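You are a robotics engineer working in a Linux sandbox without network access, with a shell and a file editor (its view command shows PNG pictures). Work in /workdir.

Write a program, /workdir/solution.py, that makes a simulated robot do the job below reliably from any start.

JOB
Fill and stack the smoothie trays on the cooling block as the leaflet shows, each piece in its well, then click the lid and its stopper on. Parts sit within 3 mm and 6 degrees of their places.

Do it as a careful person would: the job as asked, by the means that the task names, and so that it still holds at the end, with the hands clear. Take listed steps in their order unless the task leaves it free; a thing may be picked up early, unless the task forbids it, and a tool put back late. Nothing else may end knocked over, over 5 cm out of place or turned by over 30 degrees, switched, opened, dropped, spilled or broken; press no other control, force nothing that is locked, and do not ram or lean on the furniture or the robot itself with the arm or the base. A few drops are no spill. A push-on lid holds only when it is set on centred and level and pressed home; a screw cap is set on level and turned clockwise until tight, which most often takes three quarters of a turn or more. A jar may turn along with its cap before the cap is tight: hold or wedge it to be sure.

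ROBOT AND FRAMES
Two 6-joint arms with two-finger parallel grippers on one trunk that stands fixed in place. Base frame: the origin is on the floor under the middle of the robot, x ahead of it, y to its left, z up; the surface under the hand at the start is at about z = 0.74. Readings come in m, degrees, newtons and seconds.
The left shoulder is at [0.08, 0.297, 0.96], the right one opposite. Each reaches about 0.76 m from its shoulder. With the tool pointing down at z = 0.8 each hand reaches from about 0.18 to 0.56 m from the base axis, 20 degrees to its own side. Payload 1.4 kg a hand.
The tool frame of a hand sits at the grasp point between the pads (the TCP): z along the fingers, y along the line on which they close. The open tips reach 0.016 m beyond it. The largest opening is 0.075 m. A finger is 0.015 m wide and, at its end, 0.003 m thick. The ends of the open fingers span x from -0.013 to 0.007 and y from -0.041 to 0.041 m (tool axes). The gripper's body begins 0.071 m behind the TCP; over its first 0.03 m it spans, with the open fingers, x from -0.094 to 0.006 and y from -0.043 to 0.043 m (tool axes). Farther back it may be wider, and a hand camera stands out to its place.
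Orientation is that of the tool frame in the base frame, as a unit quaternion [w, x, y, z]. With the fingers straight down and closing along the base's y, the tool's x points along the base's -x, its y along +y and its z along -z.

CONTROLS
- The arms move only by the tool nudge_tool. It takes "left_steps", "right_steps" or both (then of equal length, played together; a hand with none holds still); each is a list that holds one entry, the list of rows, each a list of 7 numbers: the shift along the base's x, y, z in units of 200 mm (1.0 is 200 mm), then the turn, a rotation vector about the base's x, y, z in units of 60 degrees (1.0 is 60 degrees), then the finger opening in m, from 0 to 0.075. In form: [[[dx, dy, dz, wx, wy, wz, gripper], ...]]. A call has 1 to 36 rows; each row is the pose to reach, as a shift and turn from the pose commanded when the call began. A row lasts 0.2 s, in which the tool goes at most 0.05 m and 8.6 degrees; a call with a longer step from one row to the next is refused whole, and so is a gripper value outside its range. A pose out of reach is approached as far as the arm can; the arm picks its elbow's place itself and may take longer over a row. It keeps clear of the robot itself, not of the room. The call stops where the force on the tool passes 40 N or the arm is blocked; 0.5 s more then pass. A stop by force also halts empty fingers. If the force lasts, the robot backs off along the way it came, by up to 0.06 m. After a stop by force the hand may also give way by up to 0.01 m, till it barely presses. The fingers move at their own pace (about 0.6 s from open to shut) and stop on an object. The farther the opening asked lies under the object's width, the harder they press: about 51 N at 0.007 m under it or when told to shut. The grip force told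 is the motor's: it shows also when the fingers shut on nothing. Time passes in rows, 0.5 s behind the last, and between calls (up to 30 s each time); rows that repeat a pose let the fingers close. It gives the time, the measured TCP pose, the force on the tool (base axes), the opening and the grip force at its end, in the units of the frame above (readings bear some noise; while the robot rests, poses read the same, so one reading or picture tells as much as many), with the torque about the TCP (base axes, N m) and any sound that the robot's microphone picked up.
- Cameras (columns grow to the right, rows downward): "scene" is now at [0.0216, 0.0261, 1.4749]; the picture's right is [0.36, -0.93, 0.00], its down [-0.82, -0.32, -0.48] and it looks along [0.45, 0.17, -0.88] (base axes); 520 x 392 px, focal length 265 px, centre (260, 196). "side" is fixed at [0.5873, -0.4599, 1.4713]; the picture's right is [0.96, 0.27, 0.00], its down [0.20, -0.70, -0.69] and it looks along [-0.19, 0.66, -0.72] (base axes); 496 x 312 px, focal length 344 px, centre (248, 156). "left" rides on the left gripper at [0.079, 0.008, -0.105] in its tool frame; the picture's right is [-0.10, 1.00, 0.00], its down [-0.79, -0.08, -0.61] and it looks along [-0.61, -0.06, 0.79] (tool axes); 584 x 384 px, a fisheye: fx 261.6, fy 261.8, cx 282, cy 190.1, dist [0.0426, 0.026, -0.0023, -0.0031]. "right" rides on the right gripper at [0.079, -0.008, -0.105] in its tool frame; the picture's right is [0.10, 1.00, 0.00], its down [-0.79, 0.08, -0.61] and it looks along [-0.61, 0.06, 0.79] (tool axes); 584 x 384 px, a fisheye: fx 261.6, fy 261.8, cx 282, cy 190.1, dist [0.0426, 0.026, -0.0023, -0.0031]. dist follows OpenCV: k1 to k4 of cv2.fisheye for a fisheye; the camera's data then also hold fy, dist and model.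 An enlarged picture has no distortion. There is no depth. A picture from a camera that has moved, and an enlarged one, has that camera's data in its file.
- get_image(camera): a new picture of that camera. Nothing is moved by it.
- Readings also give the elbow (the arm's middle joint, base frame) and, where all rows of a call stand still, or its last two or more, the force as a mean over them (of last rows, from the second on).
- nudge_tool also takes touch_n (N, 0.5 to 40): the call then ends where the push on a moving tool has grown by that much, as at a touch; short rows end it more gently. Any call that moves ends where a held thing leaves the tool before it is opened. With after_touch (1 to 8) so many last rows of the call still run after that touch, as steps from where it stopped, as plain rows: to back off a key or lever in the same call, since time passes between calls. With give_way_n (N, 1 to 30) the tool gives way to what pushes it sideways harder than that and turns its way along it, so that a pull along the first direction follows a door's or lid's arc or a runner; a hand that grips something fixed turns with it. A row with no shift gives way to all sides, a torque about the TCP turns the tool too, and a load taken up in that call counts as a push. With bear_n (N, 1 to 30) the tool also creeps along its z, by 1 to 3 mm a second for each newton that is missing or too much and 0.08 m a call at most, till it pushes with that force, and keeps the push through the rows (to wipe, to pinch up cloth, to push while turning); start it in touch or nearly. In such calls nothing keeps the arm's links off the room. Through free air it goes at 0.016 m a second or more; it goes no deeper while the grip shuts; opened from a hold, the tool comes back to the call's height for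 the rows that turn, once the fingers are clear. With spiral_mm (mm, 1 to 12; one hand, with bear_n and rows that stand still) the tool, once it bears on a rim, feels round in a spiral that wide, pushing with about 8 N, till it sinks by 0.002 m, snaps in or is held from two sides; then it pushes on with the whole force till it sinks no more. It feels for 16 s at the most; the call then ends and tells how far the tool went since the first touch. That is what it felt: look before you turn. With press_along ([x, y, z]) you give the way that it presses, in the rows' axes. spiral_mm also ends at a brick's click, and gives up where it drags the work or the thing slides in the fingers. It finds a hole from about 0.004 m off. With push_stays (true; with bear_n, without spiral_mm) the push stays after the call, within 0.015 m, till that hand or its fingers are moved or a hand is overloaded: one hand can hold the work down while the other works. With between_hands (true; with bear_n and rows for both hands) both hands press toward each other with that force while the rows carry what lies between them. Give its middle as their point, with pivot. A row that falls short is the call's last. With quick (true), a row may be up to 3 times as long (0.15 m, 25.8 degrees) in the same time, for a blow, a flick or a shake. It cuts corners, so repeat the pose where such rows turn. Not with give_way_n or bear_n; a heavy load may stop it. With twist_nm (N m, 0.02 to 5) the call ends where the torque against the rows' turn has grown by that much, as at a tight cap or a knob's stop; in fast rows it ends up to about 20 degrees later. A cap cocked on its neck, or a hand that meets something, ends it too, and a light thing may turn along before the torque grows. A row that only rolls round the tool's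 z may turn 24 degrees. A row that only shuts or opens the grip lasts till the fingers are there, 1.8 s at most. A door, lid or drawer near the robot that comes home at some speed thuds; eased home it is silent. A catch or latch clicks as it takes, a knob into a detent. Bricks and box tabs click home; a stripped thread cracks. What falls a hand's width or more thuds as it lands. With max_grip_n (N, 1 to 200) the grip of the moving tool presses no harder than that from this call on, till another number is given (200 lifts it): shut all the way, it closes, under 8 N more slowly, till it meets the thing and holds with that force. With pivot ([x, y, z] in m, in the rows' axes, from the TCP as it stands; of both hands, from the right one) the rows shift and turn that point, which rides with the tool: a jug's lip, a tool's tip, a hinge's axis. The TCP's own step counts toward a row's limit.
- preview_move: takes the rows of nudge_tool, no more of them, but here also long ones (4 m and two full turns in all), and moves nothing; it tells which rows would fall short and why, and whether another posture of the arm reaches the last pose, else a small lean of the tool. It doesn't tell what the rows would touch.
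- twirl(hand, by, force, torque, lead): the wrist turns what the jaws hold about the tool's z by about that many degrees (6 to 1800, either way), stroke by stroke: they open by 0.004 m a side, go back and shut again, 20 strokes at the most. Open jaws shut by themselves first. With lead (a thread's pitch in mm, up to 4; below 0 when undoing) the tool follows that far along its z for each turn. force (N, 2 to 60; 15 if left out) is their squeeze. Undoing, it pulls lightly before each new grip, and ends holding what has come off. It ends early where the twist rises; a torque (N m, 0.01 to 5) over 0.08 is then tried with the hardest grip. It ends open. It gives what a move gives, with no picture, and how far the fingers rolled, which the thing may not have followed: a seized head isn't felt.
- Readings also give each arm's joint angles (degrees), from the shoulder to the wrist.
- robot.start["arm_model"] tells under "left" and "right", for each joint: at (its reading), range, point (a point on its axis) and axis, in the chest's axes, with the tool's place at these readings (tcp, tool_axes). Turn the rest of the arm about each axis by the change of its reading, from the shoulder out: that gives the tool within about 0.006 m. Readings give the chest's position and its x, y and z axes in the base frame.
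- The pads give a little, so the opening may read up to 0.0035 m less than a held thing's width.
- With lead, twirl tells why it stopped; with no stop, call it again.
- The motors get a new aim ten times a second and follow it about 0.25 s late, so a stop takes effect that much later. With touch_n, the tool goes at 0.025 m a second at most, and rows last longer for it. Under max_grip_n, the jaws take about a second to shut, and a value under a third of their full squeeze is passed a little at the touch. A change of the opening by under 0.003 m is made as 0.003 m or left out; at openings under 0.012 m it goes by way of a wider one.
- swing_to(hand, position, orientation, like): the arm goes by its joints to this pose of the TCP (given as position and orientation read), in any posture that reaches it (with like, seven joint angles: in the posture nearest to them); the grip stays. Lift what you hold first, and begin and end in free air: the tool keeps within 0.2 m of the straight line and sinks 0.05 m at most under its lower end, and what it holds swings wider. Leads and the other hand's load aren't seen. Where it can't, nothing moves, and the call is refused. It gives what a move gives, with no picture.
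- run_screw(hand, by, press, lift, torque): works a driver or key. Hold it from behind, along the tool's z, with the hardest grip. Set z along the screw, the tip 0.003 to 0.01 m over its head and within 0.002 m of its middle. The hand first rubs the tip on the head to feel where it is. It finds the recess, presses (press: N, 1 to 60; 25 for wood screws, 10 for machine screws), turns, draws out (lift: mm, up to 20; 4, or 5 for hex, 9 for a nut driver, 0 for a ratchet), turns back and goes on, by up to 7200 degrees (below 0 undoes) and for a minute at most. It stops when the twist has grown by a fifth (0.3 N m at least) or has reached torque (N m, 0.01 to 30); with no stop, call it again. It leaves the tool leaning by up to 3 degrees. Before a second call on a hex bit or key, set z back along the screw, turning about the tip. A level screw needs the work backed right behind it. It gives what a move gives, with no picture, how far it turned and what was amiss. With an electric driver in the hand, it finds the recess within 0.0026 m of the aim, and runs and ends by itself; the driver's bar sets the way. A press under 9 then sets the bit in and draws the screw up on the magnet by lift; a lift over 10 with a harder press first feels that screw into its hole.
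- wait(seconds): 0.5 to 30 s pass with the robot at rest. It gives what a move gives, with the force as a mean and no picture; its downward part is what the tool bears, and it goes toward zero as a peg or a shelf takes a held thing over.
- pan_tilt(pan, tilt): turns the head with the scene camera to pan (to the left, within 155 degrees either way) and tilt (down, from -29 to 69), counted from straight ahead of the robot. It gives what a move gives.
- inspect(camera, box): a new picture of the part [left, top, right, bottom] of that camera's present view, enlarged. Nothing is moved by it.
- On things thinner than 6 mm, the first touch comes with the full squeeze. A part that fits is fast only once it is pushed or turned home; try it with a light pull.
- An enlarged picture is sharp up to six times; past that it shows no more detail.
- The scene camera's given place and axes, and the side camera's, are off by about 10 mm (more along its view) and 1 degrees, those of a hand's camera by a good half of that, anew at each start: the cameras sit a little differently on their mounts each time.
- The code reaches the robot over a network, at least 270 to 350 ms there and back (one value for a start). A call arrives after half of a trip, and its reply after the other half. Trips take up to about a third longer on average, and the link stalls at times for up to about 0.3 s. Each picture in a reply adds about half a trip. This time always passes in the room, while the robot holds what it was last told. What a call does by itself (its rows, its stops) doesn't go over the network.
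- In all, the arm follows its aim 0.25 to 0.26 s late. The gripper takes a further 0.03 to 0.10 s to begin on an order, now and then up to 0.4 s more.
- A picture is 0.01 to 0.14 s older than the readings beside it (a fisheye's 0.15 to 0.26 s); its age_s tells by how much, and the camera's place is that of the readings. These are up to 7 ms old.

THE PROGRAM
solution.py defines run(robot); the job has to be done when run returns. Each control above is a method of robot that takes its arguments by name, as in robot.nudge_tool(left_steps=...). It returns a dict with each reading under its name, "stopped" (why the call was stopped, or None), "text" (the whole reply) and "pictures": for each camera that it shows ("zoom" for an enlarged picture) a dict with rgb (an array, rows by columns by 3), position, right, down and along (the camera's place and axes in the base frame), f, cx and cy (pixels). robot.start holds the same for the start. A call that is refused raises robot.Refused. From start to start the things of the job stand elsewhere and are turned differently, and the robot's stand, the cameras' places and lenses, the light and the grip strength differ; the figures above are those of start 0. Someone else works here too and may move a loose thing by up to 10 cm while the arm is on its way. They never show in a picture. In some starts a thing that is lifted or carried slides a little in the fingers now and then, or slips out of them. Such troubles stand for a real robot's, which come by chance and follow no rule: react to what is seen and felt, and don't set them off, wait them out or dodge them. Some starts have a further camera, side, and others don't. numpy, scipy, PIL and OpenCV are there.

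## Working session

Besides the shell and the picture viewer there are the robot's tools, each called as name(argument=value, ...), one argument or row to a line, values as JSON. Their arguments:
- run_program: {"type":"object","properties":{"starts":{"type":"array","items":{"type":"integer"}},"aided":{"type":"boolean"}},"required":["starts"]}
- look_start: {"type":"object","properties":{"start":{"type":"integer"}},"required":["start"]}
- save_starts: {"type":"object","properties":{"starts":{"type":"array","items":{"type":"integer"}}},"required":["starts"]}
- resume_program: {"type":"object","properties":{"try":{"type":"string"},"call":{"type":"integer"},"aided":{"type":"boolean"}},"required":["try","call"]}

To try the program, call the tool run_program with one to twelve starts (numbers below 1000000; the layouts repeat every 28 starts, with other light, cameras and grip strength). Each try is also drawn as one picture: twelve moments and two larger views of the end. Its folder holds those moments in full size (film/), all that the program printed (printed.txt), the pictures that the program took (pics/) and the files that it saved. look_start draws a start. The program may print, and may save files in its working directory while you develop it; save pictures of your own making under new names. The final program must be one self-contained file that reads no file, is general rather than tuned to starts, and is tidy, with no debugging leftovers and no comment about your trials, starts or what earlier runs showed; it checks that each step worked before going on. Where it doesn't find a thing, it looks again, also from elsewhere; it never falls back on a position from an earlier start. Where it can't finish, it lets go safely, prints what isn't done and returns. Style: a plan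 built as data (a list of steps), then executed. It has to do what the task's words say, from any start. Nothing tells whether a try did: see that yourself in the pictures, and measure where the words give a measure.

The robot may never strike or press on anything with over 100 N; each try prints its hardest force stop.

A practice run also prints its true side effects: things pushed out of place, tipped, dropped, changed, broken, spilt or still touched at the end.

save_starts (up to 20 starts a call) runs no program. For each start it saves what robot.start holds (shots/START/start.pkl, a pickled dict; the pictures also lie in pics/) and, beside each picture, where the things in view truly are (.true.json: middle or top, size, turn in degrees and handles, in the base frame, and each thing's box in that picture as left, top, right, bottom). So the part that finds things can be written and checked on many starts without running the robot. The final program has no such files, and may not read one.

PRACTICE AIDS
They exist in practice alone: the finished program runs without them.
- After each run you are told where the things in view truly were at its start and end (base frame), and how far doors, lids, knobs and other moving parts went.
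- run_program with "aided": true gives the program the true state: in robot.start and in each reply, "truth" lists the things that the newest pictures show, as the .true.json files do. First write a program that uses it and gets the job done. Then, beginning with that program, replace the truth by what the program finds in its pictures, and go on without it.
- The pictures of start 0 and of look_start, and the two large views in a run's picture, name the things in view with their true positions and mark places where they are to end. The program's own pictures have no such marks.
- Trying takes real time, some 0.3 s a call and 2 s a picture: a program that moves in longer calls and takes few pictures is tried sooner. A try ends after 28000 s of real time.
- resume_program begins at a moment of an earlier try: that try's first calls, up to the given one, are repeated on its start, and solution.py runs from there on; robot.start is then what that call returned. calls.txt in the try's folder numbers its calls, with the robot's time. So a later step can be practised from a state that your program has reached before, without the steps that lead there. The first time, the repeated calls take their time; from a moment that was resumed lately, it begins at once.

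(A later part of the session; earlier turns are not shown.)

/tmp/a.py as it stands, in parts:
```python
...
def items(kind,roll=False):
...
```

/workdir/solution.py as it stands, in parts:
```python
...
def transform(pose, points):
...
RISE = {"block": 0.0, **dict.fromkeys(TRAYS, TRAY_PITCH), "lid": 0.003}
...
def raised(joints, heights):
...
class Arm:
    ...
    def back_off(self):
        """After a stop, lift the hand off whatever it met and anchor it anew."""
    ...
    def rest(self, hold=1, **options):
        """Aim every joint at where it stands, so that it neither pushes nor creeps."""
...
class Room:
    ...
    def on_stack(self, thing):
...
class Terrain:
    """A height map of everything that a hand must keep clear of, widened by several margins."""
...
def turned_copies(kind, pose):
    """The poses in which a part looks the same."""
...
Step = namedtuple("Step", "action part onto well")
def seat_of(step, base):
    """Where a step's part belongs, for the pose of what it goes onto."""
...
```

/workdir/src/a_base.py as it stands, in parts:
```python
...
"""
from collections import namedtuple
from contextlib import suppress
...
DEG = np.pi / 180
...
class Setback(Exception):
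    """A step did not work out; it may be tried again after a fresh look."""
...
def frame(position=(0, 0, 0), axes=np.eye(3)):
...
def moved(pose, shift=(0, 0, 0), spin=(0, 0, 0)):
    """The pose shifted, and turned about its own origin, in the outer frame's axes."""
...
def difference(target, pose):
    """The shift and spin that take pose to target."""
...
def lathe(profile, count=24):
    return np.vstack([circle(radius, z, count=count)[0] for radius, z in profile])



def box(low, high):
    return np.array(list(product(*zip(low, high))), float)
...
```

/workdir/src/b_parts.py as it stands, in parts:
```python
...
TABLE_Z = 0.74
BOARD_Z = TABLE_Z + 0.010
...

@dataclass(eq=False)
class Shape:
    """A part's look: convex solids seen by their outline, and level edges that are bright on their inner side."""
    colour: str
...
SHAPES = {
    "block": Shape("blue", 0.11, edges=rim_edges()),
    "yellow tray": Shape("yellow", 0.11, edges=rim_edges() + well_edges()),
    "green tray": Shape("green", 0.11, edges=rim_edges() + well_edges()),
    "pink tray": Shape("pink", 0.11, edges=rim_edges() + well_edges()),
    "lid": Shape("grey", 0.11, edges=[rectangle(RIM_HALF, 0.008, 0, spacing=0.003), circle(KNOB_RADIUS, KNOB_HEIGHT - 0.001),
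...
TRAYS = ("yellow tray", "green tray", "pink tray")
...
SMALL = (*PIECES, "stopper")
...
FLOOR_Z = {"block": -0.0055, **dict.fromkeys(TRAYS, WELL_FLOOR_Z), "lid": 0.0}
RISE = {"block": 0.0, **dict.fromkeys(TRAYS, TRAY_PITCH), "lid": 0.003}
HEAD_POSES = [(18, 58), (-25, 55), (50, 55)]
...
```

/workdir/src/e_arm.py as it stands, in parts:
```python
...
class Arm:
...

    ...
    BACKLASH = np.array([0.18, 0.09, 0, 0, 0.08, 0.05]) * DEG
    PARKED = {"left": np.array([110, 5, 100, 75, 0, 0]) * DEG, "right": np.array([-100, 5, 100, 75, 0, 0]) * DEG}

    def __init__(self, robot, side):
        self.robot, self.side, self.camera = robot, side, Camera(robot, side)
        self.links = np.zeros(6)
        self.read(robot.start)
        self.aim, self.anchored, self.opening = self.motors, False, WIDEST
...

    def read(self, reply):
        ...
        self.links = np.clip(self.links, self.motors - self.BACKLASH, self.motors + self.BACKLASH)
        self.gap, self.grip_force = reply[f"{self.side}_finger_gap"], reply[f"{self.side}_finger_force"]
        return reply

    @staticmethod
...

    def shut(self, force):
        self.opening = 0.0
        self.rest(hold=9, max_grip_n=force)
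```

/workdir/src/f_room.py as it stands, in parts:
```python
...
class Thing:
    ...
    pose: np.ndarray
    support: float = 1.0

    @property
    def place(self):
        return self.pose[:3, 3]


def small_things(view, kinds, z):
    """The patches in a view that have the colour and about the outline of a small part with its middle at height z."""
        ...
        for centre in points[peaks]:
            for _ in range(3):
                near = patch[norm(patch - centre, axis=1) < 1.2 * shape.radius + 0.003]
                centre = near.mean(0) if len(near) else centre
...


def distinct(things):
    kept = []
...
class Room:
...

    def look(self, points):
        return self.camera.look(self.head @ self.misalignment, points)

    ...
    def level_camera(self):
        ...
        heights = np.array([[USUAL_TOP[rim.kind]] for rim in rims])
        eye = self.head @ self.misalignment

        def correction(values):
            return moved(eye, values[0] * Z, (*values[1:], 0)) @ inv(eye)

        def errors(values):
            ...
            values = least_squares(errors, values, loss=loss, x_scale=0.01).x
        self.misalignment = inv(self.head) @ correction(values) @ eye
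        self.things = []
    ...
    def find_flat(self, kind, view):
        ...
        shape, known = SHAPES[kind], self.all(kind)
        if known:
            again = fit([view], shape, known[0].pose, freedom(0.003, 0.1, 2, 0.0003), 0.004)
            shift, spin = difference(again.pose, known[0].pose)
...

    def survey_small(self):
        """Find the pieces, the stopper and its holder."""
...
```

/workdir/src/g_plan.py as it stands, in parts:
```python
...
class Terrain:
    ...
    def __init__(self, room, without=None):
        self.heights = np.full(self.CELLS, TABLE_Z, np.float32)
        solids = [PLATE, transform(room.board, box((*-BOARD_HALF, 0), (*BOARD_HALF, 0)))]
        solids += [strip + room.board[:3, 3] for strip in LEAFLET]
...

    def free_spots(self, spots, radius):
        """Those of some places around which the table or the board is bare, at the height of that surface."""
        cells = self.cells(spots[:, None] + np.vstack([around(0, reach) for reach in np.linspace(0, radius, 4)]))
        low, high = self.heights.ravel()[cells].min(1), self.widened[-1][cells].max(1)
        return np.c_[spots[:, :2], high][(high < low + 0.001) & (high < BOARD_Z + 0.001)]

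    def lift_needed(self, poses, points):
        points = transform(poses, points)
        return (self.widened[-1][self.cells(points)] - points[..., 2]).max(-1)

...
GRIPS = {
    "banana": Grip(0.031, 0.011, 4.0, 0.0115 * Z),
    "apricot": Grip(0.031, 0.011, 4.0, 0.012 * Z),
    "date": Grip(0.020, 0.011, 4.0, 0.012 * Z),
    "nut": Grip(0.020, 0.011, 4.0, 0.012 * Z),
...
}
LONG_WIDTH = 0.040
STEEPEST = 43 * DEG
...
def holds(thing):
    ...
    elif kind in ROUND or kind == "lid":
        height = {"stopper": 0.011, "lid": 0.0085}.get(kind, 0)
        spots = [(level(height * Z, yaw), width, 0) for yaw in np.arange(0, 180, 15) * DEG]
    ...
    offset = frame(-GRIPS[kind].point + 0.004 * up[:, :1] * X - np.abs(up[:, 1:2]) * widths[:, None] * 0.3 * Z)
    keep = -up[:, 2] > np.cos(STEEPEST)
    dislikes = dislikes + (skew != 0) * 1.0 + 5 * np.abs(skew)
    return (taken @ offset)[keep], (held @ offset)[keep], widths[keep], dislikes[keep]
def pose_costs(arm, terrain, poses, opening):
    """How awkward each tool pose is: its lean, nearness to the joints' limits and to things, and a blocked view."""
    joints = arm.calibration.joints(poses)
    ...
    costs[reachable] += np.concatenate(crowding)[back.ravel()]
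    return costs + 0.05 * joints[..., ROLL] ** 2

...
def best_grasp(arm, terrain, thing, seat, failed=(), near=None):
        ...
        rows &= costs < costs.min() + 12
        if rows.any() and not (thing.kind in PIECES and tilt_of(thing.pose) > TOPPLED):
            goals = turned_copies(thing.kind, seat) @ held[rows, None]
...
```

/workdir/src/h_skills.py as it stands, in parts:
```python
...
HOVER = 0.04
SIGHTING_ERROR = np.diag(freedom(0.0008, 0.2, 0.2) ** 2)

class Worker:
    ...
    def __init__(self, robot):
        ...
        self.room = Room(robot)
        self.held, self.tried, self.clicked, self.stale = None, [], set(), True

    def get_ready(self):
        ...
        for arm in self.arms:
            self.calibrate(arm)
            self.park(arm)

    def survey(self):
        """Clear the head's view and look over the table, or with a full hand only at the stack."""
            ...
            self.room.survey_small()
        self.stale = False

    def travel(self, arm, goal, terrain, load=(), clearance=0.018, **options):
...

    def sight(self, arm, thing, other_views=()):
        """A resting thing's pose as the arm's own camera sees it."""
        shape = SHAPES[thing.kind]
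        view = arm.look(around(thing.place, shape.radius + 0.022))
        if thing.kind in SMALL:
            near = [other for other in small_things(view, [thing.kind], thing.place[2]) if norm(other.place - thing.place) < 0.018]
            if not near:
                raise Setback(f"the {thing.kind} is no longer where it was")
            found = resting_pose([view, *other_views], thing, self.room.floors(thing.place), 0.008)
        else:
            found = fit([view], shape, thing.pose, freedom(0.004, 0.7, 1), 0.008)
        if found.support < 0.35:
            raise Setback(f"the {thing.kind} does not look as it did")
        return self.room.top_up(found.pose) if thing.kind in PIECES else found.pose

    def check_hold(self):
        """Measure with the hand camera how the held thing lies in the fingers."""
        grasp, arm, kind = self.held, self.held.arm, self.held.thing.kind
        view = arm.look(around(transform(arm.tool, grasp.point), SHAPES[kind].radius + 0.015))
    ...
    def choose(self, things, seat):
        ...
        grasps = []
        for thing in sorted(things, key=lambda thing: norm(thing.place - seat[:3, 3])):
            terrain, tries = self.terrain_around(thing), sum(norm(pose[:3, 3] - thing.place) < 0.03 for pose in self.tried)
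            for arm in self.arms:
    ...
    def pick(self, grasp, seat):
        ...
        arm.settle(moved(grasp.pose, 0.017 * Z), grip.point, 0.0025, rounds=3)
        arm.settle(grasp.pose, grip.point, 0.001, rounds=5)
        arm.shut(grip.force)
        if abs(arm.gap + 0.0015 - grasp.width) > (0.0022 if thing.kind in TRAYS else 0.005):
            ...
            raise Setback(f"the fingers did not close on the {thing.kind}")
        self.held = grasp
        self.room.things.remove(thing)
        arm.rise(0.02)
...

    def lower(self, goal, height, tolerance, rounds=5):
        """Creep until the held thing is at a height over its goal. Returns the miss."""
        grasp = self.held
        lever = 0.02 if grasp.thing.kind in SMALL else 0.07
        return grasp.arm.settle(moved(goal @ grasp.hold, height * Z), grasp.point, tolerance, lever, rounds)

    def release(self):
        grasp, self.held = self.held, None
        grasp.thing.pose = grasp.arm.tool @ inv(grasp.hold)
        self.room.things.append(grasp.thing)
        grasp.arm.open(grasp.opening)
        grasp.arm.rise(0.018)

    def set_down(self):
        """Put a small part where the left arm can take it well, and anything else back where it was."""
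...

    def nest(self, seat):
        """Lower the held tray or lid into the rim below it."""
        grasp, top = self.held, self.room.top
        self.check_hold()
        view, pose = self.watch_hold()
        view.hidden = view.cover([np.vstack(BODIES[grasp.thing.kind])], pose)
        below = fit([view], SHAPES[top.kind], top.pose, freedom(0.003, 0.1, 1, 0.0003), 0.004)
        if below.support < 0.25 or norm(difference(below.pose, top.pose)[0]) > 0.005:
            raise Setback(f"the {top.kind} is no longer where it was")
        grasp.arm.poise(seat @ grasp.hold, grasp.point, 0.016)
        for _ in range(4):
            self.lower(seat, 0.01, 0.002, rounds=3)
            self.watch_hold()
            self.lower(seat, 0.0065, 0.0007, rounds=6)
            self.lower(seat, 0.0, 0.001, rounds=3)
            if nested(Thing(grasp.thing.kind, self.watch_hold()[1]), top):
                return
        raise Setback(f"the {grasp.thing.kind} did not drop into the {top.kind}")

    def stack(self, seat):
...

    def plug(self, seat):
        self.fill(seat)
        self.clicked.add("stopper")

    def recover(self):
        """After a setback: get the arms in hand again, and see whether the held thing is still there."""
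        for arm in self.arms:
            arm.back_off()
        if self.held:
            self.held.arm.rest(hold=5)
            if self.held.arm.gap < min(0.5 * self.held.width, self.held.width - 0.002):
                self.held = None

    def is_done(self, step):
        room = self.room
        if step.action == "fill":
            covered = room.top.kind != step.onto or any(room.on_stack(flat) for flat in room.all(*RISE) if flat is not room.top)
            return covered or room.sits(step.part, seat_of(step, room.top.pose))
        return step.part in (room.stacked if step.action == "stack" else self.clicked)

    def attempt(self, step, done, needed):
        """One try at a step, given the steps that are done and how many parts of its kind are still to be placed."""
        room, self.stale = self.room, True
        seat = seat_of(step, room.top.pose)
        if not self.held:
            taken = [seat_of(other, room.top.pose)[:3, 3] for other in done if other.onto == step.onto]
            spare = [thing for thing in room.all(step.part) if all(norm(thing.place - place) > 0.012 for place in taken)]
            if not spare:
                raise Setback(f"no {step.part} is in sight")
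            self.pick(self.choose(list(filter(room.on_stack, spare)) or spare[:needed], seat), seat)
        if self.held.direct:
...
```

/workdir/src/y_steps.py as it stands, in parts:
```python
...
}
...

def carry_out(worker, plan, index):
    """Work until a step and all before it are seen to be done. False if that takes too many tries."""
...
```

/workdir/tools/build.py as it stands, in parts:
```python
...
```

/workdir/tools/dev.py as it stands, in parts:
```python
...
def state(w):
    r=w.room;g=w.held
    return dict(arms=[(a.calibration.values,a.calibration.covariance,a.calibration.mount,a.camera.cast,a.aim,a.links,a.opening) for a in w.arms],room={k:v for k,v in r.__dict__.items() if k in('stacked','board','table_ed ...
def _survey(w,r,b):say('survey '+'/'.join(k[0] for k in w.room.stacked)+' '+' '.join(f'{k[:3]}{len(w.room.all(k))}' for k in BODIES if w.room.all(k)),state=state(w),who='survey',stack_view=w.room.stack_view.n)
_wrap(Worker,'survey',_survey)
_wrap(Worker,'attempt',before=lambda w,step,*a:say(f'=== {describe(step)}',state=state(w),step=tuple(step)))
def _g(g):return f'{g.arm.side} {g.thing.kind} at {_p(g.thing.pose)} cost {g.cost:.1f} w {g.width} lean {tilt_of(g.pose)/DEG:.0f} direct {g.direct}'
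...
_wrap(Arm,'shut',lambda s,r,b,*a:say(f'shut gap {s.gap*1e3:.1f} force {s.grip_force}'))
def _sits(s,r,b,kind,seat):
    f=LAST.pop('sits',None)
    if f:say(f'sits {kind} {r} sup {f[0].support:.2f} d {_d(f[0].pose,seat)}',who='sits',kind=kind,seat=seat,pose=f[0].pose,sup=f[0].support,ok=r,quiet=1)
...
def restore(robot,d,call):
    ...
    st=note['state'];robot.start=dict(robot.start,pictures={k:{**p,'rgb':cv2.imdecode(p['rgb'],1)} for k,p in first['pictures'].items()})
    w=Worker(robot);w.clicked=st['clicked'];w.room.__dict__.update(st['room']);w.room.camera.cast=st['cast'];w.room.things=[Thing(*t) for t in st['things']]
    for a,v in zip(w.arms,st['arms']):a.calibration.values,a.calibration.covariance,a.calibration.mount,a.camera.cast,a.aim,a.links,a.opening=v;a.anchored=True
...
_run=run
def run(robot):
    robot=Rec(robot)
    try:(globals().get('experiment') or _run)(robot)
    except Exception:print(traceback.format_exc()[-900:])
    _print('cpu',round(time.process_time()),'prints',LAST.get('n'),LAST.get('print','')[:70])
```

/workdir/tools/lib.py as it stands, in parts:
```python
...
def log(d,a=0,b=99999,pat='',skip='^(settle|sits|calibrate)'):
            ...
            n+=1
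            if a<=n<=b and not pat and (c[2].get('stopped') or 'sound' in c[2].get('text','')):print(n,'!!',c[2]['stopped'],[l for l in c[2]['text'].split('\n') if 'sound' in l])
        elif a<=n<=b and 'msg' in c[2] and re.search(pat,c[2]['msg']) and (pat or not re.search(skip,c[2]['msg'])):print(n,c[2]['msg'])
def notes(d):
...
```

View /workdir/v/a.png

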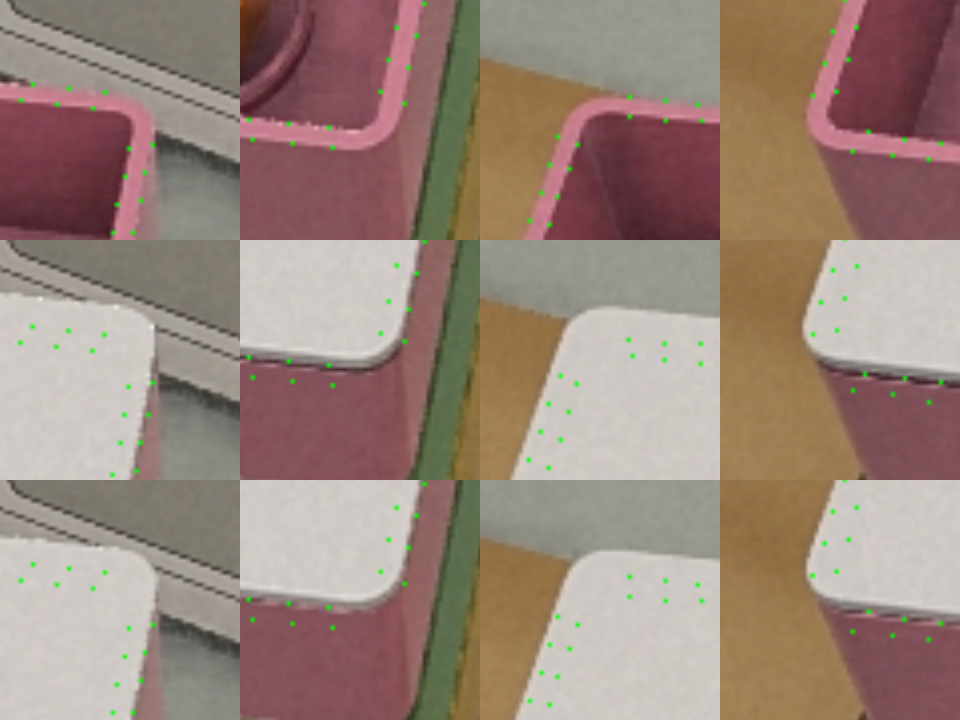

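```bash
cd /workdir
tools/r <<'E'
from lib import *
C,N=notes('016_start0')
n=[n for n,k in N if k.get('msg','').startswith('shut gap 35.9')][0]
show('016_start0',n-9,n+2)
n=[n for n,k in N if k.get('msg','').startswith('shut gap 36.1')][0]
show('016_start0',n-8,n+1)
log('016_start8',405,442);
E
```

```text
691 inspect scene
692 inspect scene
   # survey b/y/g/p ban1 apr2 dat2 pin1 lid1 sto1
   # sits date True sup 0.63 d [-0.5 -1.5 -0.0 0.0 -0.0 0.9]
   # sits date True sup 0.74 d [-0.8 -1.1 -0.0 -0.0 0.0 0.5]
   # sits banana True sup 0.68 d [1.6 -0.3 -0.0 -0.1 0.1 -1.5]
   # sits apricot True sup 0.70 d [-0.4 0.1 -0.0 -0.0 0.0 -0.3]
   # sits apricot True sup 0.73 d [0.1 -1.7 -0.0 0.0 0.0 0.6]
   # sits date True sup 0.63 d [-0.5 -1.5 -0.0 0.0 -0.0 0.9]
   # sits date True sup 0.74 d [-0.8 -1.1 -0.0 -0.0 0.0 0.5]
   # sits banana True sup 0.68 d [1.6 -0.3 -0.0 -0.1 0.1 -1.5]
   # sits apricot True sup 0.70 d [-0.4 0.1 -0.0 -0.0 0.0 -0.3]
   # sits apricot True sup 0.73 d [0.1 -1.7 -0.0 0.0 0.0 0.6]
   # === lid on the pink tray
   # choose left lid at [535.1 62.7 757.4] yaw 91 tilt 0.3 cost 0.9 w 0.038 lean 0 direct True
693 l 33 d 562.1 -479.4 -174.4 | p 535.6 45.5 821.2 | q -23.0 65.1 41.4 68.7 -1.5 -97.1 | F 1 1 2 | g 53.8 0.0  
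694 inspect left
   # sight grey sup 0.96 d [3.2 1.0 -0.7 0.4 0.1 0.5]
   # approach left lid at [538.3 63.7 756.6] yaw 91 tilt 0.3 cost 1.2 w 0.038 lean 0 direct True
695 l 10 d 12.2 6.4 -15.3 | p 546.2 48.0 800.1 | q -22.6 69.0 38.5 67.2 -0.8 -97.2 | F -7 3 0 | g 53.8 0.0  
696 l 9 d -7.4 2.5 5.0 | p 540.4 51.4 796.1 | q -22.5 69.6 38.1 68.8 -0.9 -97.2 | F 3 -2 0 | g 53.8 0.1  
697 l 7 d 5.3 -1.3 3.3 | p 546.2 49.3 806.1 | q -22.4 69.5 36.0 69.6 -0.9 -97.1 | F 2 -1 1 | g 53.8 0.1  
698 l 9 d -1.7 1.4 -3.8 | p 541.0 54.6 794.2 | q -22.1 69.7 38.3 68.8 -0.9 -97.1 | F -4 2 -0 | g 53.8 0.1  
   # settle 3 calls miss 2.9/2.5 off [-2.2 1.3 -2.3 0.3 1.2 0.0]
699 l 11 d -2.9 -11.4 -15.9 | p 541.4 50.3 779.2 | q -22.5 69.8 41.5 64.6 -0.9 -97.2 | F -3 2 0 | g 53.8 0.1  
   # settle 1 calls miss 0.2/1.0 off [0.1 0.1 -0.1 0.0 0.3 -0.0]
700 l 10 d 2.5 3.0 3.3 | p 544.7 49.3 786.7 | q -22.5 69.5 40.5 65.2 -0.9 -97.2 | F -6 2 -1 | g 35.9 42.8  
   # shut gap 35.9 force 42.8
701 l 9 d 4.2 1.6 29.9 | p 550.1 48.5 821.0 | q -22.3 69.2 33.4 71.5 -0.9 -97.1 | F 2 -1 0 | g 0.0 39.3 stopped in row 9 (left hand): the held thing left the tool; the commanded pose is now the measured one 
   # PRINT lid on the pink tray: the left arm did not get there: stopped in row 9 (left hand): the held thing left the tool; the commanded pose is now the measured one
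702 l 4 d 0.0 0.0 25.0 | p 570.5 41.0 857.7 | q -22.3 68.9 26.7 72.5 -0.9 -97.1 | F -6 3 -2 | g 0.0 39.2  
713 l 6 d -13.6 -34.2 -9.5 | p 546.7 38.9 821.1 | q -34.6 65.5 42.0 65.3 6.3 100.4 | F -6 3 -0 | g 54.2 0.1  
714 inspect left
   # sight grey sup 0.88 d [1.8 -0.3 0.1 0.1 0.3 0.2]
   # approach left lid at [545.9 59.1 757.3] yaw 92 tilt 0.0 cost 1.7 w 0.038 lean 7 direct True
715 l 10 d -1.8 7.6 -23.0 | p 546.8 41.9 799.6 | q -34.3 69.6 38.5 66.7 6.3 100.2 | F -5 3 0 | g 54.2 0.1  
716 l 7 d 4.0 -0.0 5.7 | p 543.0 46.4 781.8 | q -34.1 70.5 40.8 65.0 6.3 100.3 | F 5 -3 -1 | g 54.2 0.1  
717 l 12 d -1.7 -4.1 4.6 | p 547.5 42.6 799.9 | q -34.2 69.7 38.3 66.9 6.3 100.3 | F -2 1 -1 | g 54.2 0.0  
   # settle 2 calls miss 1.7/2.5 off [-0.9 -0.9 1.9 0.4 0.7 0.1]
718 l 12 d 2.0 3.8 -19.8 | p 547.2 44.1 779.4 | q -34.1 70.0 42.4 62.3 6.4 100.3 | F 0 -1 2 | g 54.2 0.0  
719 l 5 d 3.5 -1.6 2.6 | p 548.1 44.4 779.8 | q -34.1 69.9 42.7 61.9 6.4 100.3 | F -0 1 -0 | g 54.2 0.0  
720 l 5 d -1.8 1.6 4.3 | p 548.9 44.3 780.3 | q -34.0 69.9 42.4 62.0 6.4 100.3 | F 2 -2 -1 | g 54.2 0.1  
   # settle 3 calls miss 0.6/1.0 off [0.5 -0.2 0.2 0.1 0.1 0.2]
721 l 10 d -2.2 -3.4 -3.8 | p 550.0 42.9 785.0 | q -34.1 69.9 41.4 62.7 6.5 100.3 | F 5 -4 2 | g 36.1 43.8  
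   # shut gap 36.1 force 43.8
722 l 9 d 0.7 -3.1 27.8 | p 552.1 41.1 816.0 | q -34.2 69.5 35.1 69.2 6.5 100.2 | F 4 -2 -1 | g 0.0 25.0 stopped in row 9 (left hand): the held thing left the tool; the commanded pose is now the measured one 
   # PRINT lid on the pink tray: the left arm did not get there: stopped in row 9 (left hand): the held thing left the tool; the commanded pose is now the measured one
405 watch_hold pink sup 0.75 d [0.7 -0.1 -0.4 -0.1 -0.3 -0.1]
411 lowered h 6.5 miss 1.4 off [1.1 -0.3 7.4 -0.1 -0.4 0.0]
414 lowered h 0.0 miss 5.3 off [4.6 0.2 3.1 0.1 -1.7 0.0]
415 watch_hold pink sup 0.73 d [-0.4 0.3 0.4 0.2 0.1 0.0]
416 lowered h 10.0 miss 0.9 off [0.6 -0.4 9.3 -0.1 -0.4 0.0]
417 watch_hold pink sup 0.73 d [-0.1 -0.8 -0.5 -0.3 -0.0 -0.1]
423 lowered h 6.5 miss 0.7 off [0.5 -0.2 6.2 -0.1 -0.6 -0.0]
426 lowered h 0.0 miss 4.4 off [3.7 0.0 2.9 0.0 -1.6 -0.0]
427 watch_hold pink sup 0.73 d [0.0 0.2 0.5 0.2 0.1 -0.0]
430 lowered h 10.0 miss 3.0 off [2.6 -1.1 10.3 -0.2 -0.9 -0.1]
431 watch_hold pink sup 0.73 d [-0.5 -0.6 -0.2 -0.2 0.0 0.0]
437 lowered h 6.5 miss 1.7 off [1.4 0.2 6.4 0.0 -0.9 0.1]
440 lowered h 0.0 miss 4.5 off [3.7 0.3 3.0 0.0 -1.8 0.1]
441 watch_hold pink sup 0.74 d [0.9 1.0 0.1 0.3 -0.1 0.0]
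441 PRINT pink tray on the green tray: the pink tray did not drop into the green tray
```

```bash
cd /workdir && tools/r <<'E'
from lib import *
# phantoms in surveys: things with no truth nearby can't be told for unlisted ones, so count instead
for d in ['016_start0','016_start3','016_start8','016_start12','015_start0','015_start3','015_start8','021_start8']:
    C,N=notes(d);out=[]
    for n,k in N:
        if k.get('who')!='survey':continue
        st=k['state'];S=st['room']['stacked'];exp={p:sum(list(f.values()).count(p) for t,f in FILLINGS.items() if t not in S[:-1]) for p in PIECES};exp['stopper']=1
        for p,e in exp.items():
            T=sorted([t for t in st['things'] if t[0]==p],key=lambda t:-t[2])
            if len(T)>e:out+=[f'{n}:{p[:3]}+{(t[1][:3,3]*1e3).round().astype(int)}{t[2]:.2f}' for t in T[e:]]
            elif len(T)<e and not st['held']:out.append(f'{n}:{p[:3]}-{e-len(T)}')
    print(d,*out[:14],len(out))
E
```

```text
016_start0 23:sto+[ 724 -165  748]0.36 277:sto+[ 725 -165  748]0.35 341:sto+[ 724 -165  748]0.36 711:sto+[ 725 -165  748]0.37 4
016_start3 0
016_start8 204:sto+[ 681 -174  748]0.35 289:sto+[ 682 -174  748]0.35 320:sto+[ 681 -174  748]0.35 526:sto+[ 681 -174  748]0.35 684:sto+[ 681 -174  748]0.35 786:sto+[ 681 -174  748]0.35 6
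016_start12 313:sto+[ 675 -172  748]0.35 360:nut-1 364:nut-1 368:nut-1 372:nut-1 376:nut-1 380:nut-1 384:nut-1 388:nut-1 9
015_start0 23:nut+[284 614 756]0.30 23:nut+[284 714 756]0.23 23:nut+[318 568 756]0.19 23:sto+[ 738 -280  748]0.34 23:sto+[ 725 -164  748]0.33 23:sto+[ 637 -271  748]0.33 23:sto+[ 687 -254  748]0.28 23:sto+[ 697 -227  748]0.28 23:sto+[ 645 -222  748]0.24 23:sto+[ 679 -277  748]0.22 23:sto+[ 708 -198  748]0.21 23:sto+[ 739 -230  748]0.19 23:sto+[ 749 -249  748]0.18 23:sto+[ 725 -304  748]0.17 215
015_start3 23:sto+[ 749 -410  748]0.34 23:sto+[ 736 -288  748]0.32 23:sto+[ 643 -392  748]0.30 23:sto+[ 698 -379  748]0.30 23:sto+[ 720 -321  748]0.28 23:sto+[ 707 -352  748]0.27 23:sto+[ 651 -340  748]0.25 23:sto+[ 745 -355  748]0.20 23:sto+[ 759 -373  748]0.19 23:sto+[ 683 -433  748]0.17 46:sto+[ 749 -410  748]0.32 46:sto+[ 735 -287  748]0.31 46:sto+[ 642 -391  748]0.31 46:sto+[ 698 -379  748]0.30 191
015_start8 23:sto+[ 690 -290  748]0.33 23:sto+[ 593 -279  748]0.32 23:sto+[ 681 -174  748]0.29 23:sto+[ 664 -203  748]0.28 23:sto+[ 642 -262  748]0.27 23:sto+[ 598 -228  748]0.27 23:sto+[ 651 -237  748]0.26 23:sto+[ 694 -230  748]0.23 23:sto+[ 702 -254  748]0.22 23:sto+[ 631 -287  748]0.21 23:sto+[ 677 -314  748]0.19 23:sto+[ 629 -317  748]0.16 48:nut+[246 648 756]0.27 48:sto+[ 690 -290  748]0.33 143
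021_start8 31:ban-1 31:apr-2 31:dat-2 31:sto+[ 682 -174  748]0.35 4
```

```bash
cd /workdir && cp -r src /tmp/src_016 && tools/r <<'E'
from ed import *
sub('a_base.py','from collections import namedtuple','from collections import Counter, namedtuple','''for radius, z in profile])



''','''for radius, z in profile])


''')
sub('b_parts.py','"lid": 0.003}','"lid": 0.004}\nFOOT = {**dict.fromkeys(TRAYS, 0.005), "lid": 0.003, "stopper": 0.0085}')
# ---- arm
sub('e_arm.py','''    PARKED = {''','''    STIFFNESS = np.array([80, 80, 80, 10, 10, 10])
    PARKED = {''','''        self.links = np.zeros(6)
''','''        self.links, self.clicked = np.zeros(6), False
''','''reply[f"{self.side}_finger_force"]
''','''reply[f"{self.side}_finger_force"]
        self.clicked |= any(sound in str(reply.get("heard")) for sound in ("snap", "click"))
''')
put('e_arm.py','open','''
    def levers(self, point):
        """How far a point of the tool sinks for each radian of each joint."""
        heights = (forward(self.motors + 1e-5 * np.eye(7, 6, -1)) @ frame(point))[:, 2, 3]
        return (heights[0] - heights[1:]) / 1e-5

    def shoulder_turn(self, point, depth):
        """The turn of the shoulder alone that lets a point of the tool down by some depth."""
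        return depth / self.levers(point)[SHOULDER] * (np.arange(6) == SHOULDER)

    def dip(self, point, depth):
        """Sink on the shoulder's arc, which leaves the hand's aim as it is, to rest lightly on what lies at that depth."""
        start = self.motors + self.DROOP + self.friction(self.motors) * (np.arange(6) == SHOULDER)
        self.send(np.linspace(start, start + self.shoulder_turn(point, depth + 0.006), 7), hold=2)

    def press(self, point):
        """Push straight down through a point of the tool, harder and harder, till something clicks; then ease off."""
        easy, yielding = self.motors + self.DROOP, self.levers(point) / self.STIFFNESS
        for force in (8, 14, 20, 26, 32, 37):
            if not self.clicked:
                self.send(np.linspace(self.aim, easy + force * yielding, 5)[1:])
        self.send(np.linspace(self.aim, easy, 7)[1:], hold=2)

    def open(self, opening):
        self.opening = float(np.clip(opening, 0, WIDEST))
        self.send([self.aim], hold=3)
''')
put('e_arm.py','shut','''
    def shut(self, force):
        self.opening = 0.0
        self.send([self.aim], hold=9, max_grip_n=force)
''')
# ---- room
put('f_room.py','sits','''
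    def sits(self, kind, seat, leeway=1.0):
        """Whether a piece of this kind lies flat in its seat on top of the stack; in doubt a closer look decides."""
        def fits(view):
            found = fit([view], SHAPES[kind], seat, freedom(0.004, 0.3, 10, 0.0003), 0.005)
            shift, spin = np.divide(difference(found.pose, seat), leeway)
            return found.support > 0.38 / leeway and norm(shift) < 0.0026 and (kind in ROUND or abs(spin[2]) < 4.2 * DEG)

        there = any(norm(thing.place - seat[:3, 3]) < 0.012 for thing in self.all(kind))
        return there and (fits(self.stack_view) or fits(self.look(around(seat[:3, 3], 0.03))))
''')
sub('f_room.py','''        if known:
            again''','''        if known and known[0].support:
            again''')
put('f_room.py','survey_small','''
    def search(self, kind):
        """Look for a part all over the table, patch by patch and with the head turned other ways."""
        found = []
        for pan, tilt in HEAD_POSES[::-1]:
            self.turn_head(pan, tilt)
            for left, top in product((0, 150, 300), (30, 180)) if kind in SMALL else ():
                found += self.find_small(self.camera.enlarge(self.eye, (left, top, left + 220, top + 166)))
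            if kind not in SMALL:
                found += self.find_flat(kind, self.camera.enlarge(self.eye, (0, 0, 520, 392)))
        return distinct([thing for thing in found if thing.kind == kind and thing.support > SURE])
''',after='survey_small')
sub('f_room.py','''    def look(self, points):
        return self.camera.look(self.head @ self.misalignment, points)''','''    @property
    def eye(self):
        return self.head @ self.misalignment

    def look(self, points):
        return self.camera.look(self.eye, points)''','''        eye = self.head @ self.misalignment

        def correction(values):
            return moved(eye, values[0] * Z, (*values[1:], 0)) @ inv(eye)''','''
        def correction(values):
            return moved(self.eye, values[0] * Z, (*values[1:], 0)) @ inv(self.eye)''','correction(values) @ eye','correction(values) @ self.eye','''@dataclass(eq=False)
class Thing:
''','''SURE = 0.42


@dataclass(eq=False)
class Thing:
    """support: how well the pictures bear its pose out; 0 where the pose is only reckoned."""
''','support: float = 1.0','support: float = 0.0')
# ---- plan
sub('g_plan.py','''    "banana": Grip(0.031, 0.011, 4.0, 0.0115 * Z),
    "apricot": Grip(0.031, 0.011, 4.0, 0.012 * Z),
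    "date": Grip(0.020, 0.011, 4.0, 0.012 * Z),''','''    "banana": Grip(0.031, 0.011, 1.0, 0.0115 * Z),
    "apricot": Grip(0.031, 0.011, 4.0, 0.012 * Z),
    "date": Grip(0.020, 0.0116, 1.0, 0.012 * Z),''',
'''        self.heights = np.full(self.CELLS, TABLE_Z, np.float32)
''','''        self.heights, self.eye = np.full(self.CELLS, TABLE_Z, np.float32), room.eye[:3, 3]
''',
'''    return costs + 0.05 * joints[..., ROLL] ** 2''','''    return costs + 0.05 * joints[..., ROLL] ** 2 + 3.5 * np.exp((LOWEST - joints)[..., ELBOW] / (16 * DEG))''',
'''its lean, nearness to the joints' limits and to things, and a blocked view.''','''its lean, a stretched arm, nearness to limits and to things, and a blocked view.''',
'''    keep = -up[:, 2] > np.cos(STEEPEST)
''','''    if kind in PIECES and thing.place[2] > USUAL_TOP["block"]:
        offset = offset @ frame(OVER_RIDGE * up[:, :3])
    keep = -up[:, 2] > np.cos(STEEPEST)
''','LONG_WIDTH = 0.040','LONG_WIDTH, OVER_RIDGE = 0.040, 0.002',
'if rows.any() and not (','if rows.any() and seat is not None and not (',
'''{"stopper": 0.011, "lid": 0.0085}''','''{"stopper": 0.011, "lid": 0.008}''')
put('g_plan.py','free_spots','''
    def free_spots(self, spots, radius):
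        """Those of some places that the head sees and around which the table or the board is bare, at that height."""
        cells = self.cells(spots[:, None] + np.vstack([around(0, reach) for reach in np.linspace(0, radius, 4)]))
        low, high = self.heights.ravel()[cells].min(1), self.widened[-1][cells].max(1)
        spots = np.c_[spots[:, :2], high][(high < low + 0.001) & (high < BOARD_Z + 0.001)]
        rays = spots + np.multiply.outer(np.linspace(0.01, 0.25, 25), self.eye - spots) + around(0, 0.012)[::3, None, None]
        return spots[(self.widened[-1][self.cells(rays)] < rays[..., 2]).all((0, 1))]
''')
# ---- skills
sub('h_skills.py','''        self.held, self.tried, self.clicked, self.stale = None, [], set(), True
''','''        self.ready, self.held, self.step = False, None, None
        self.tried, self.clicked = [], set()
''','''            self.calibrate(arm)
            self.park(arm)
''','''            self.calibrate(arm)
            self.park(arm)
        self.ready = True
''','''        self.stale = False
''','','''        grasp.thing.pose = grasp.arm.tool @ inv(grasp.hold)
        self.room.things.append(grasp.thing)''','''        self.room.things.append(Thing(grasp.thing.kind, grasp.arm.tool @ inv(grasp.hold)))''',
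'''        arm.settle(grasp.pose, grip.point, 0.001, rounds=5)
''','''        if arm.settle(grasp.pose, grip.point, 0.001, rounds=5) > 0.004:
            arm.rise(0.02)
            raise Setback(f"the fingers did not get round the {thing.kind}")
''')
put('h_skills.py','sight','''
    def sight(self, arm, thing, other_views=()):
        """A resting thing's pose as the arm's own camera sees it."""
        shape = SHAPES[thing.kind]
        view = arm.look(around(thing.place, shape.radius + 0.024))
        if thing.kind in SMALL:
            place = spotted(view, thing)
            if place is None:
                raise Setback(f"the {thing.kind} is no longer where it was")
            if norm(place - thing.place) > 0.006:
                thing.pose = frame(place, thing.pose[:3, :3])
            found = resting_pose([view, *other_views], thing, self.room.floors(thing.place), 0.008)
        else:
            found = fit([view], shape, thing.pose, freedom(0.004, 0.7, 1), 0.008)
        if found.support < 0.35:
            raise Setback(f"the {thing.kind} does not look as it did")
        return self.room.top_up(found.pose) if thing.kind in PIECES else found.pose
''')
sub('h_skills.py','''        for _ in range(3):
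            planned, arm.opening''','''        head_views = [view for view in head_views if spotted(view, thing) is not None]
        for _ in range(3):
            planned, arm.opening''')
put('f_room.py','spotted','''
def spotted(view, thing):
    """Where a view shows a small part near its supposed place, if it does."""
    middle = thing.place[2] + np.vstack(SHAPES[thing.kind].solids)[:, 2].mean()
    near = [other for other in small_things(view, [thing.kind], middle) if norm(other.place - thing.place) < 0.021]
    return distinct(near)[0].place if near else None
''',after='distinct')
put('h_skills.py','lower','''
    def lower(self, goal, height, tolerance, rounds=5):
        """Creep until the held thing is at a height over its goal. Returns the miss."""
        grasp = self.held
        lever = 0.02 if grasp.thing.kind in SMALL else 0.07
        return grasp.arm.settle(moved(goal @ grasp.hold, height * Z), grasp.point, tolerance, lever, rounds)

    def drop_in(self, goal):
        """Line the held thing's foot up just over its opening, and let it down."""
        grasp, arm, foot, air = self.held, self.held.arm, FOOT[self.held.thing.kind], 0.0025
        entry = arm.calibration.joints(moved(goal @ grasp.hold, foot * Z))
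        self.lower(arm.calibration.tool(entry - arm.shoulder_turn(grasp.point, air)) @ inv(grasp.hold), 0, 0.0006, rounds=7)
        arm.dip(grasp.point, air + min(foot, 0.005))
''')
put('h_skills.py','nest','''
    def nest(self, seat):
        """Lower the held tray or lid into the rim below it, aiming a little differently after each miss."""
        grasp, top = self.held, self.room.top
        self.check_hold()
        self.watch_hold()
        grasp.arm.poise(seat @ grasp.hold, grasp.point, 0.018)
        seat = inv(top.pose) @ seat
        for offset in SEEKING:
            self.lower(top.pose @ seat, 0.012, 0.002, rounds=3)
            view, pose = self.watch_hold()
            view.hidden = view.cover([np.vstack(BODIES[grasp.thing.kind])], pose)
            below = fit([view], SHAPES[top.kind], top.pose, freedom(0.003, 0.1, 1, 0.0003), 0.004)
            self.drop_in(moved(top.pose @ seat, offset))
            if nested(Thing(grasp.thing.kind, self.watch_hold()[1]), top):
                return
            grasp.arm.poise(top.pose @ seat @ grasp.hold, grasp.point, 0.015)
        raise Setback(f"the {grasp.thing.kind} did not drop into the {top.kind}")
''')
E
tools/r <<'E'
from lib import *
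for d in ['016_start0','016_start3','016_start8','016_start12']:log(d,pat='^nest')
E
```

```text
53 nest blue sup 0.57 d [0.3 -2.8 0.0 0.0 0.0 -0.0]
319 nest yellow sup 0.65 d [-0.1 0.1 -0.0 -0.0 0.0 0.1]
506 nest green sup 0.59 d [-0.1 0.0 -0.0 -0.0 -0.0 0.0]
750 nest pink sup 0.54 d [0.1 0.1 -0.0 -0.0 -0.0 -0.0]
791 nest pink sup 0.59 d [-1.0 0.9 0.0 -0.0 0.0 -0.1]
841 nest pink sup 0.57 d [-0.1 0.1 -0.0 -0.0 -0.0 -0.0]
884 nest pink sup 0.53 d [0.4 0.9 0.0 -0.0 0.0 -0.2]
935 nest pink sup 0.53 d [0.0 -0.2 0.0 -0.0 0.0 -0.1]
981 nest pink sup 0.51 d [0.2 0.2 0.0 -0.0 0.0 0.1]
1028 nest pink sup 0.53 d [-0.1 0.2 0.0 0.0 -0.0 0.1]
55 nest blue sup 0.37 d [-3.1 0.1 -0.0 -0.0 -0.0 -0.0]
238 nest yellow sup 0.61 d [-2.7 0.2 -0.0 -0.0 0.0 0.0]
481 nest green sup 0.55 d [-0.3 -0.0 0.0 -0.0 0.0 0.0]
671 nest pink sup 0.45 d [-0.8 -2.4 -0.0 0.0 -0.0 0.1]
731 nest pink sup 0.38 d [-0.0 0.0 -0.0 0.0 0.0 -0.0]
786 nest pink sup 0.39 d [0.9 0.3 -0.0 -0.0 0.0 -0.0]
843 nest pink sup 0.37 d [0.8 0.3 0.0 0.0 -0.0 -0.0]
903 nest pink sup 0.39 d [0.7 0.3 0.0 0.0 0.0 0.0]
52 nest blue sup 0.79 d [-0.2 0.0 -0.0 -0.0 -0.0 0.1]
214 nest yellow sup 0.65 d [-0.0 -0.0 -0.0 -0.0 -0.0 -0.0]
388 nest green sup 0.66 d [-0.0 -0.0 0.0 0.0 0.0 -0.0]
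447 nest green sup 0.62 d [-0.3 0.0 0.0 0.0 -0.0 0.0]
711 nest pink sup 0.73 d [-0.1 -0.2 0.1 0.0 0.0 -0.0]
57 nest blue sup 0.53 d [-0.3 -0.1 0.0 -0.0 -0.0 -0.0]
227 nest yellow sup 0.62 d [-0.1 0.0 0.0 -0.0 -0.0 -0.0]
270 nest yellow sup 0.64 d [-0.2 -0.4 -0.0 -0.0 0.0 0.2]
```

```bash
cd /workdir && tools/r <<'E'
from ed import *
sub('h_skills.py','''SIGHTING_ERROR =''','''SEEKING = np.vstack([0 * X, 0 * X, around(0, 0.001)[[0, 6, 3, 9]], around(0, 0.0018)[[1, 7, 4, 10]]])
SIGHTING_ERROR =''','self.tried, self.clicked = [], set()','self.tried, self.misses, self.clicked = [], 0, set()')
put('h_skills.py','drop_in','''
    def drop_in(self, goal):
        """Line the held thing's foot up just over its opening and let it down, aiming differently after each miss."""
        grasp, arm, foot, air = self.held, self.held.arm, FOOT[self.held.thing.kind], 0.0025
        entry = arm.calibration.joints(moved(goal @ grasp.hold, foot * Z + SEEKING[self.misses % len(SEEKING)]))
        self.misses += 1
        self.lower(arm.calibration.tool(entry - arm.shoulder_turn(grasp.point, air)) @ inv(grasp.hold), 0, 0.0006, rounds=7)
        arm.dip(grasp.point, air + min(foot, 0.005))
''')
put('h_skills.py','nest','''
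    def nest(self, seat):
        """Lower the held tray or lid into the rim below it."""
        grasp, top = self.held, self.room.top
        self.check_hold()
        view, pose = self.watch_hold()
        view.hidden = view.cover([np.vstack(BODIES[grasp.thing.kind])], pose)
        below = fit([view], SHAPES[top.kind], top.pose, freedom(0.003, 0.1, 1, 0.0003), 0.004)
        if below.support < 0.2 or norm(difference(below.pose, top.pose)[0]) > 0.005:
            raise Setback(f"the {top.kind} is no longer where it was")
        for _ in range(3):
            grasp.arm.poise(seat @ grasp.hold, grasp.point, 0.017)
            self.lower(seat, 0.011, 0.002, rounds=3)
            self.watch_hold()
            self.drop_in(seat)
            if nested(Thing(grasp.thing.kind, self.watch_hold()[1]), top) or grasp.arm.clicked:
                return
            grasp.arm.rise(0.015)
        raise Setback(f"the {grasp.thing.kind} did not drop into the {top.kind}")
''')
put('h_skills.py','close','''
    def click_home(self):
        """Press the held part down, and let go of it once it has clicked."""
        grasp, kind = self.held, self.held.thing.kind
        grasp.arm.press(grasp.point)
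        if not grasp.arm.clicked:
            grasp.arm.rise(0.015)
            raise Setback(f"the {kind} did not click")
        self.clicked.add(kind)
        self.release()

    def close(self, seat):
        self.nest(seat)
        self.click_home()
''')
put('h_skills.py','plug','''
    def plug(self, seat):
        """Put the held stopper's peg into the lid's hole and press it home."""
        grasp, goal = self.held, self.aim(seat)
        grasp.arm.poise(goal @ grasp.hold, grasp.point, 0.02)
        self.lower(goal, 0.014, 0.002, rounds=3)
        self.drop_in(self.aim(seat))
        goal = self.aim(seat)
        peg = transform(inv(goal) @ grasp.arm.tool @ inv(grasp.hold), -FOOT["stopper"] * Z)
        print("PEG", peg * 1e3)
        self.click_home()
''')
put('h_skills.py','recover','''
    def recover(self):
        """After a setback: get the arms in hand again, and see whether the held thing is still there."""
        grasp = self.held
        if grasp and grasp.arm.clicked:
            self.clicked.add(grasp.thing.kind)
            grasp.arm.open(grasp.opening)
            self.held = None
        for arm in self.arms:
            arm.back_off()
        if self.held:
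            grasp.arm.rest(hold=5)
            if grasp.arm.gap < max(0.3 * grasp.width, grasp.width - 0.008):
                self.held = None

    def leave(self):
        """Put down what is held, if need be where it is, and take the hands away."""
        for action in (self.set_down, self.release):
            with suppress(Setback, self.robot.Refused):
                self.recover()
                if self.held:
                    action()
        for arm in self.arms:
            with suppress(Setback, self.robot.Refused):
                self.park(arm)
''')
sub('h_skills.py','''        self.held = grasp
''','''        self.held, arm.clicked = grasp, False
''')
put('h_skills.py','is_done','''
    def is_done(self, step, was_done):
        room = self.room
        if step.action != "fill":
            return step.part in (room.stacked if step.action == "stack" else self.clicked)
        if step.onto != room.top.kind:
            return step.onto in room.stacked
        if any(room.on_stack(flat) for flat in room.all(*RISE) if flat is not room.top):
            return was_done
        return room.sits(step.part, seat_of(step, room.top.pose), 1.4 if was_done else 1.0)

    def search(self, kind):
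        """Look for a missing part with the head turned other ways, then with the hand cameras behind the stack."""
        room, found = self.room, self.room.search(kind)
        for arm, way in product(self.arms, around(0, 0.13)[::3]) if kind in SMALL else ():
            if not found:
                place = (room.top.place + way) * [1, 1, 0] + BOARD_Z * Z
                self.survey()
                self.travel(arm, raised(self.vantage(arm, place, 0), 0.13), Terrain(room))
                found = [thing for thing in room.find_small(arm.look(around(place, 0.15))) if thing.kind == kind and thing.support > SURE]
        room.things = distinct(found + room.things)
        return [thing for thing in found if thing in room.things]

    def fetch(self, plan, todo):
        """Pick up the part for the next step, but before that any piece that lies astray on the stack."""
        room, top = self.room, self.room.top
        seats = {step: seat_of(step, top.pose) for step in plan if step.onto == top.kind}
        taken = [seat[:3, 3] for step, seat in seats.items() if step not in todo]
        loose = [thing for thing in room.things if thing.kind not in PIECES or all(norm(thing.place - place) > 0.012 for place in taken)]
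        strays = [thing for thing in loose if thing.kind in PIECES and room.on_stack(thing) and thing.support > SURE]
        if strays:
            things = strays[:1]
            self.step = min((step for step in seats if step in todo and step.part == things[0].kind),
                            key=lambda step: norm(seats[step][:3, 3] - things[0].place), default=None)
        else:
            self.step, kind = todo[0], todo[0].part
            spare = [thing for thing in loose if thing.kind == kind][:sum(step.part == kind for step in todo)]
            things = [thing for thing in spare if thing.support > SURE] or self.search(kind) or [thing for thing in spare if thing in room.things]
            if not things:
                raise Setback(f"no {kind} is in sight")
        self.pick(self.choose(things, seats.get(self.step)), seats.get(self.step))
''')
put('h_skills.py','attempt','''
    def attempt(self, plan, todo):
        """One try at getting on with the steps that are still to do."""
        if not self.held:
            self.fetch(plan, todo)
        if self.held.direct:
            seats = turned_copies(self.step.part, seat_of(self.step, self.room.top.pose))
            getattr(self, self.step.action)(self.carry(seats))
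        else:
            self.set_down()
''')
sub('h_skills.py','norm(thing.place - seat[:3, 3])):\n            terrain','norm(thing.place - self.room.top.place)):\n            terrain')
put('y_steps.py','carry_out','''
def carry_out(worker, plan):
    """Work through the plan, looking before every try at what is done. Returns the steps that are left."""
    todo, tries = plan, Counter()
    while todo and tries[todo[0]] <= TRIES:
        try:
            worker.recover()
            if not worker.ready:
                worker.get_ready()
            worker.survey()
            if not worker.held:
                todo = [step for step in plan if not worker.is_done(step, step not in todo)]
            if todo and not tries[todo[0]]:
                worker.tried, worker.misses = [], 0
            if todo and tries[todo[0]] < TRIES:
                worker.attempt(plan, todo)
        except (Setback, worker.robot.Refused) as setback:
            print(f"{describe(todo[0])}: {setback}")
        tries.update(todo[:1])
    return todo
''')
put('y_steps.py','run','''
def run(robot):
    worker = Worker(robot)
    left = carry_out(worker, make_plan())
    worker.leave()
    print("Not done: " + "; ".join(map(describe, left)) if left else "All steps are done.")
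''')
sub('tools/dev.py',"_wrap(Worker,'attempt',before=lambda w,step,*a:say(f'=== {describe(step)}',state=state(w),step=tuple(step)))","_wrap(Worker,'attempt',before=lambda w,plan,todo:say(f'=== {describe(todo[0])}',state=state(w),step=tuple(todo[0])))",
"def _sits(s,r,b,kind,seat):\n    f=LAST.pop('sits',None)","def _sits(s,r,b,kind,seat,*a):\n    f=LAST.pop('fits',None)",
"clicked=w.clicked,","clicked=w.clicked,step=w.step and tuple(w.step),","w=Worker(robot);","w=Worker(robot);w.ready=True;w.step=st.get('step') and Step(*st['step']);",
"def _sits","_n=nested\ndef nested(t,b):r=_n(t,b);say(f'nested {r} {t.kind} d {_d(t.pose,b.pose@frame(RISE[t.kind]*Z))}');return r\n_wrap(Arm,'press',lambda s,r,b,*a:say(f'press {s.clicked} calls {Rec.me.n-b}'),lambda *a:Rec.me.n)\ndef _sits")
sub('tools/lib.py',"(c[2].get('stopped') or 'sound' in c[2].get('text','')):print(n,'!!',c[2]['stopped'],[l for l in c[2]['text'].split('\\n') if 'sound' in l])","(c[2].get('stopped') or c[2].get('heard')):print(n,'!!',(c[2]['stopped'] or '')[:70],c[2].get('heard'))")
E
cat > tools/x3.py <<'E'
def experiment(robot):
    w,note=restore(robot,'016_start8',748);w.held.arm.rise(.02);w.step=make_plan()[-2];w.attempt(0,0)
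    left=carry_out(w,make_plan());w.leave();print(left)
E
tools/r tools/build.py tools/rec.py tools/dev.py tools/x3.py; python3 -m pyflakes solution.py 2>&1 | head
```

```text
python3.13: No module named pyflakes
```

resume_program(
  try="016_start8",
  call=748,
  aided=true,
)

```text
start 8: the program ran to its end; ended at 1602 s after 3 calls; force stops 0; side effects: pack lid is still touched; picture: runs/022_start8/film.png
truly, at the start (base frame, m): cooling block middle [0.426, 0.282, 0.755], turned 100.0 degrees; yellow freezer tray middle [0.475, 0.67, 0.768], turned -90.0 degrees; banana round middle [0.332, -0.037, 0.76], turned 10.0 degrees; banana round middle [0.329, 0.021, 0.76], turned 13.0 degrees; banana round middle [0.332, 0.078, 0.76], turned 11.0 degrees; large date middle [0.384, 0.02, 0.758], turned -8.0 degrees; large date middle [0.385, 0.077, 0.758], turned 0.0 degrees; green freezer tray middle [0.332, 0.494, 0.768], turned 0.0 degrees; banana round middle [0.332, 0.132, 0.76], turned 11.0 degrees; dried apricot middle [0.277, 0.019, 0.758], turned -10.0 degrees; banana round middle [0.438, -0.083, 0.76], turned 79.0 degrees; brazil nut middle [0.385, -0.09, 0.758], turned -1.0 degrees; brazil nut middle [0.386, -0.038, 0.758], turned 1.0 degrees; pink freezer tray middle [0.297, 0.706, 0.768], turned -72.0 degrees; dried apricot middle [0.225, 0.063, 0.753], turned 84.0 degrees; banana round middle [0.214, -0.037, 0.755], turned 39.0 degrees
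truly, at the end (base frame, m): cooling block middle [0.426, 0.282, 0.755], turned 100.0 degrees; yellow freezer tray middle [0.426, 0.283, 0.783], turned 100.0 degrees; green freezer tray middle [0.427, 0.284, 0.814], turned -80.0 degrees; pink freezer tray middle [0.427, 0.284, 0.845], turned 100.0 degrees; tray lid middle [0.425, 0.285, 0.89], turned -80.0 degrees; vent stopper middle [0.48, -0.085, 0.761], turned -90.0 degrees; tray leaflet middle [0.697, 0.33, 0.873], turned -98.0 degrees; fruit board middle [0.4, 0.02, 0.748], turned -90.0 degrees; tray board middle [0.395, 0.59, 0.745], turned -90.0 degrees
cpu 0 prints 1 Traceback (most recent call last):
  File "solution.py", line 1897, in
```

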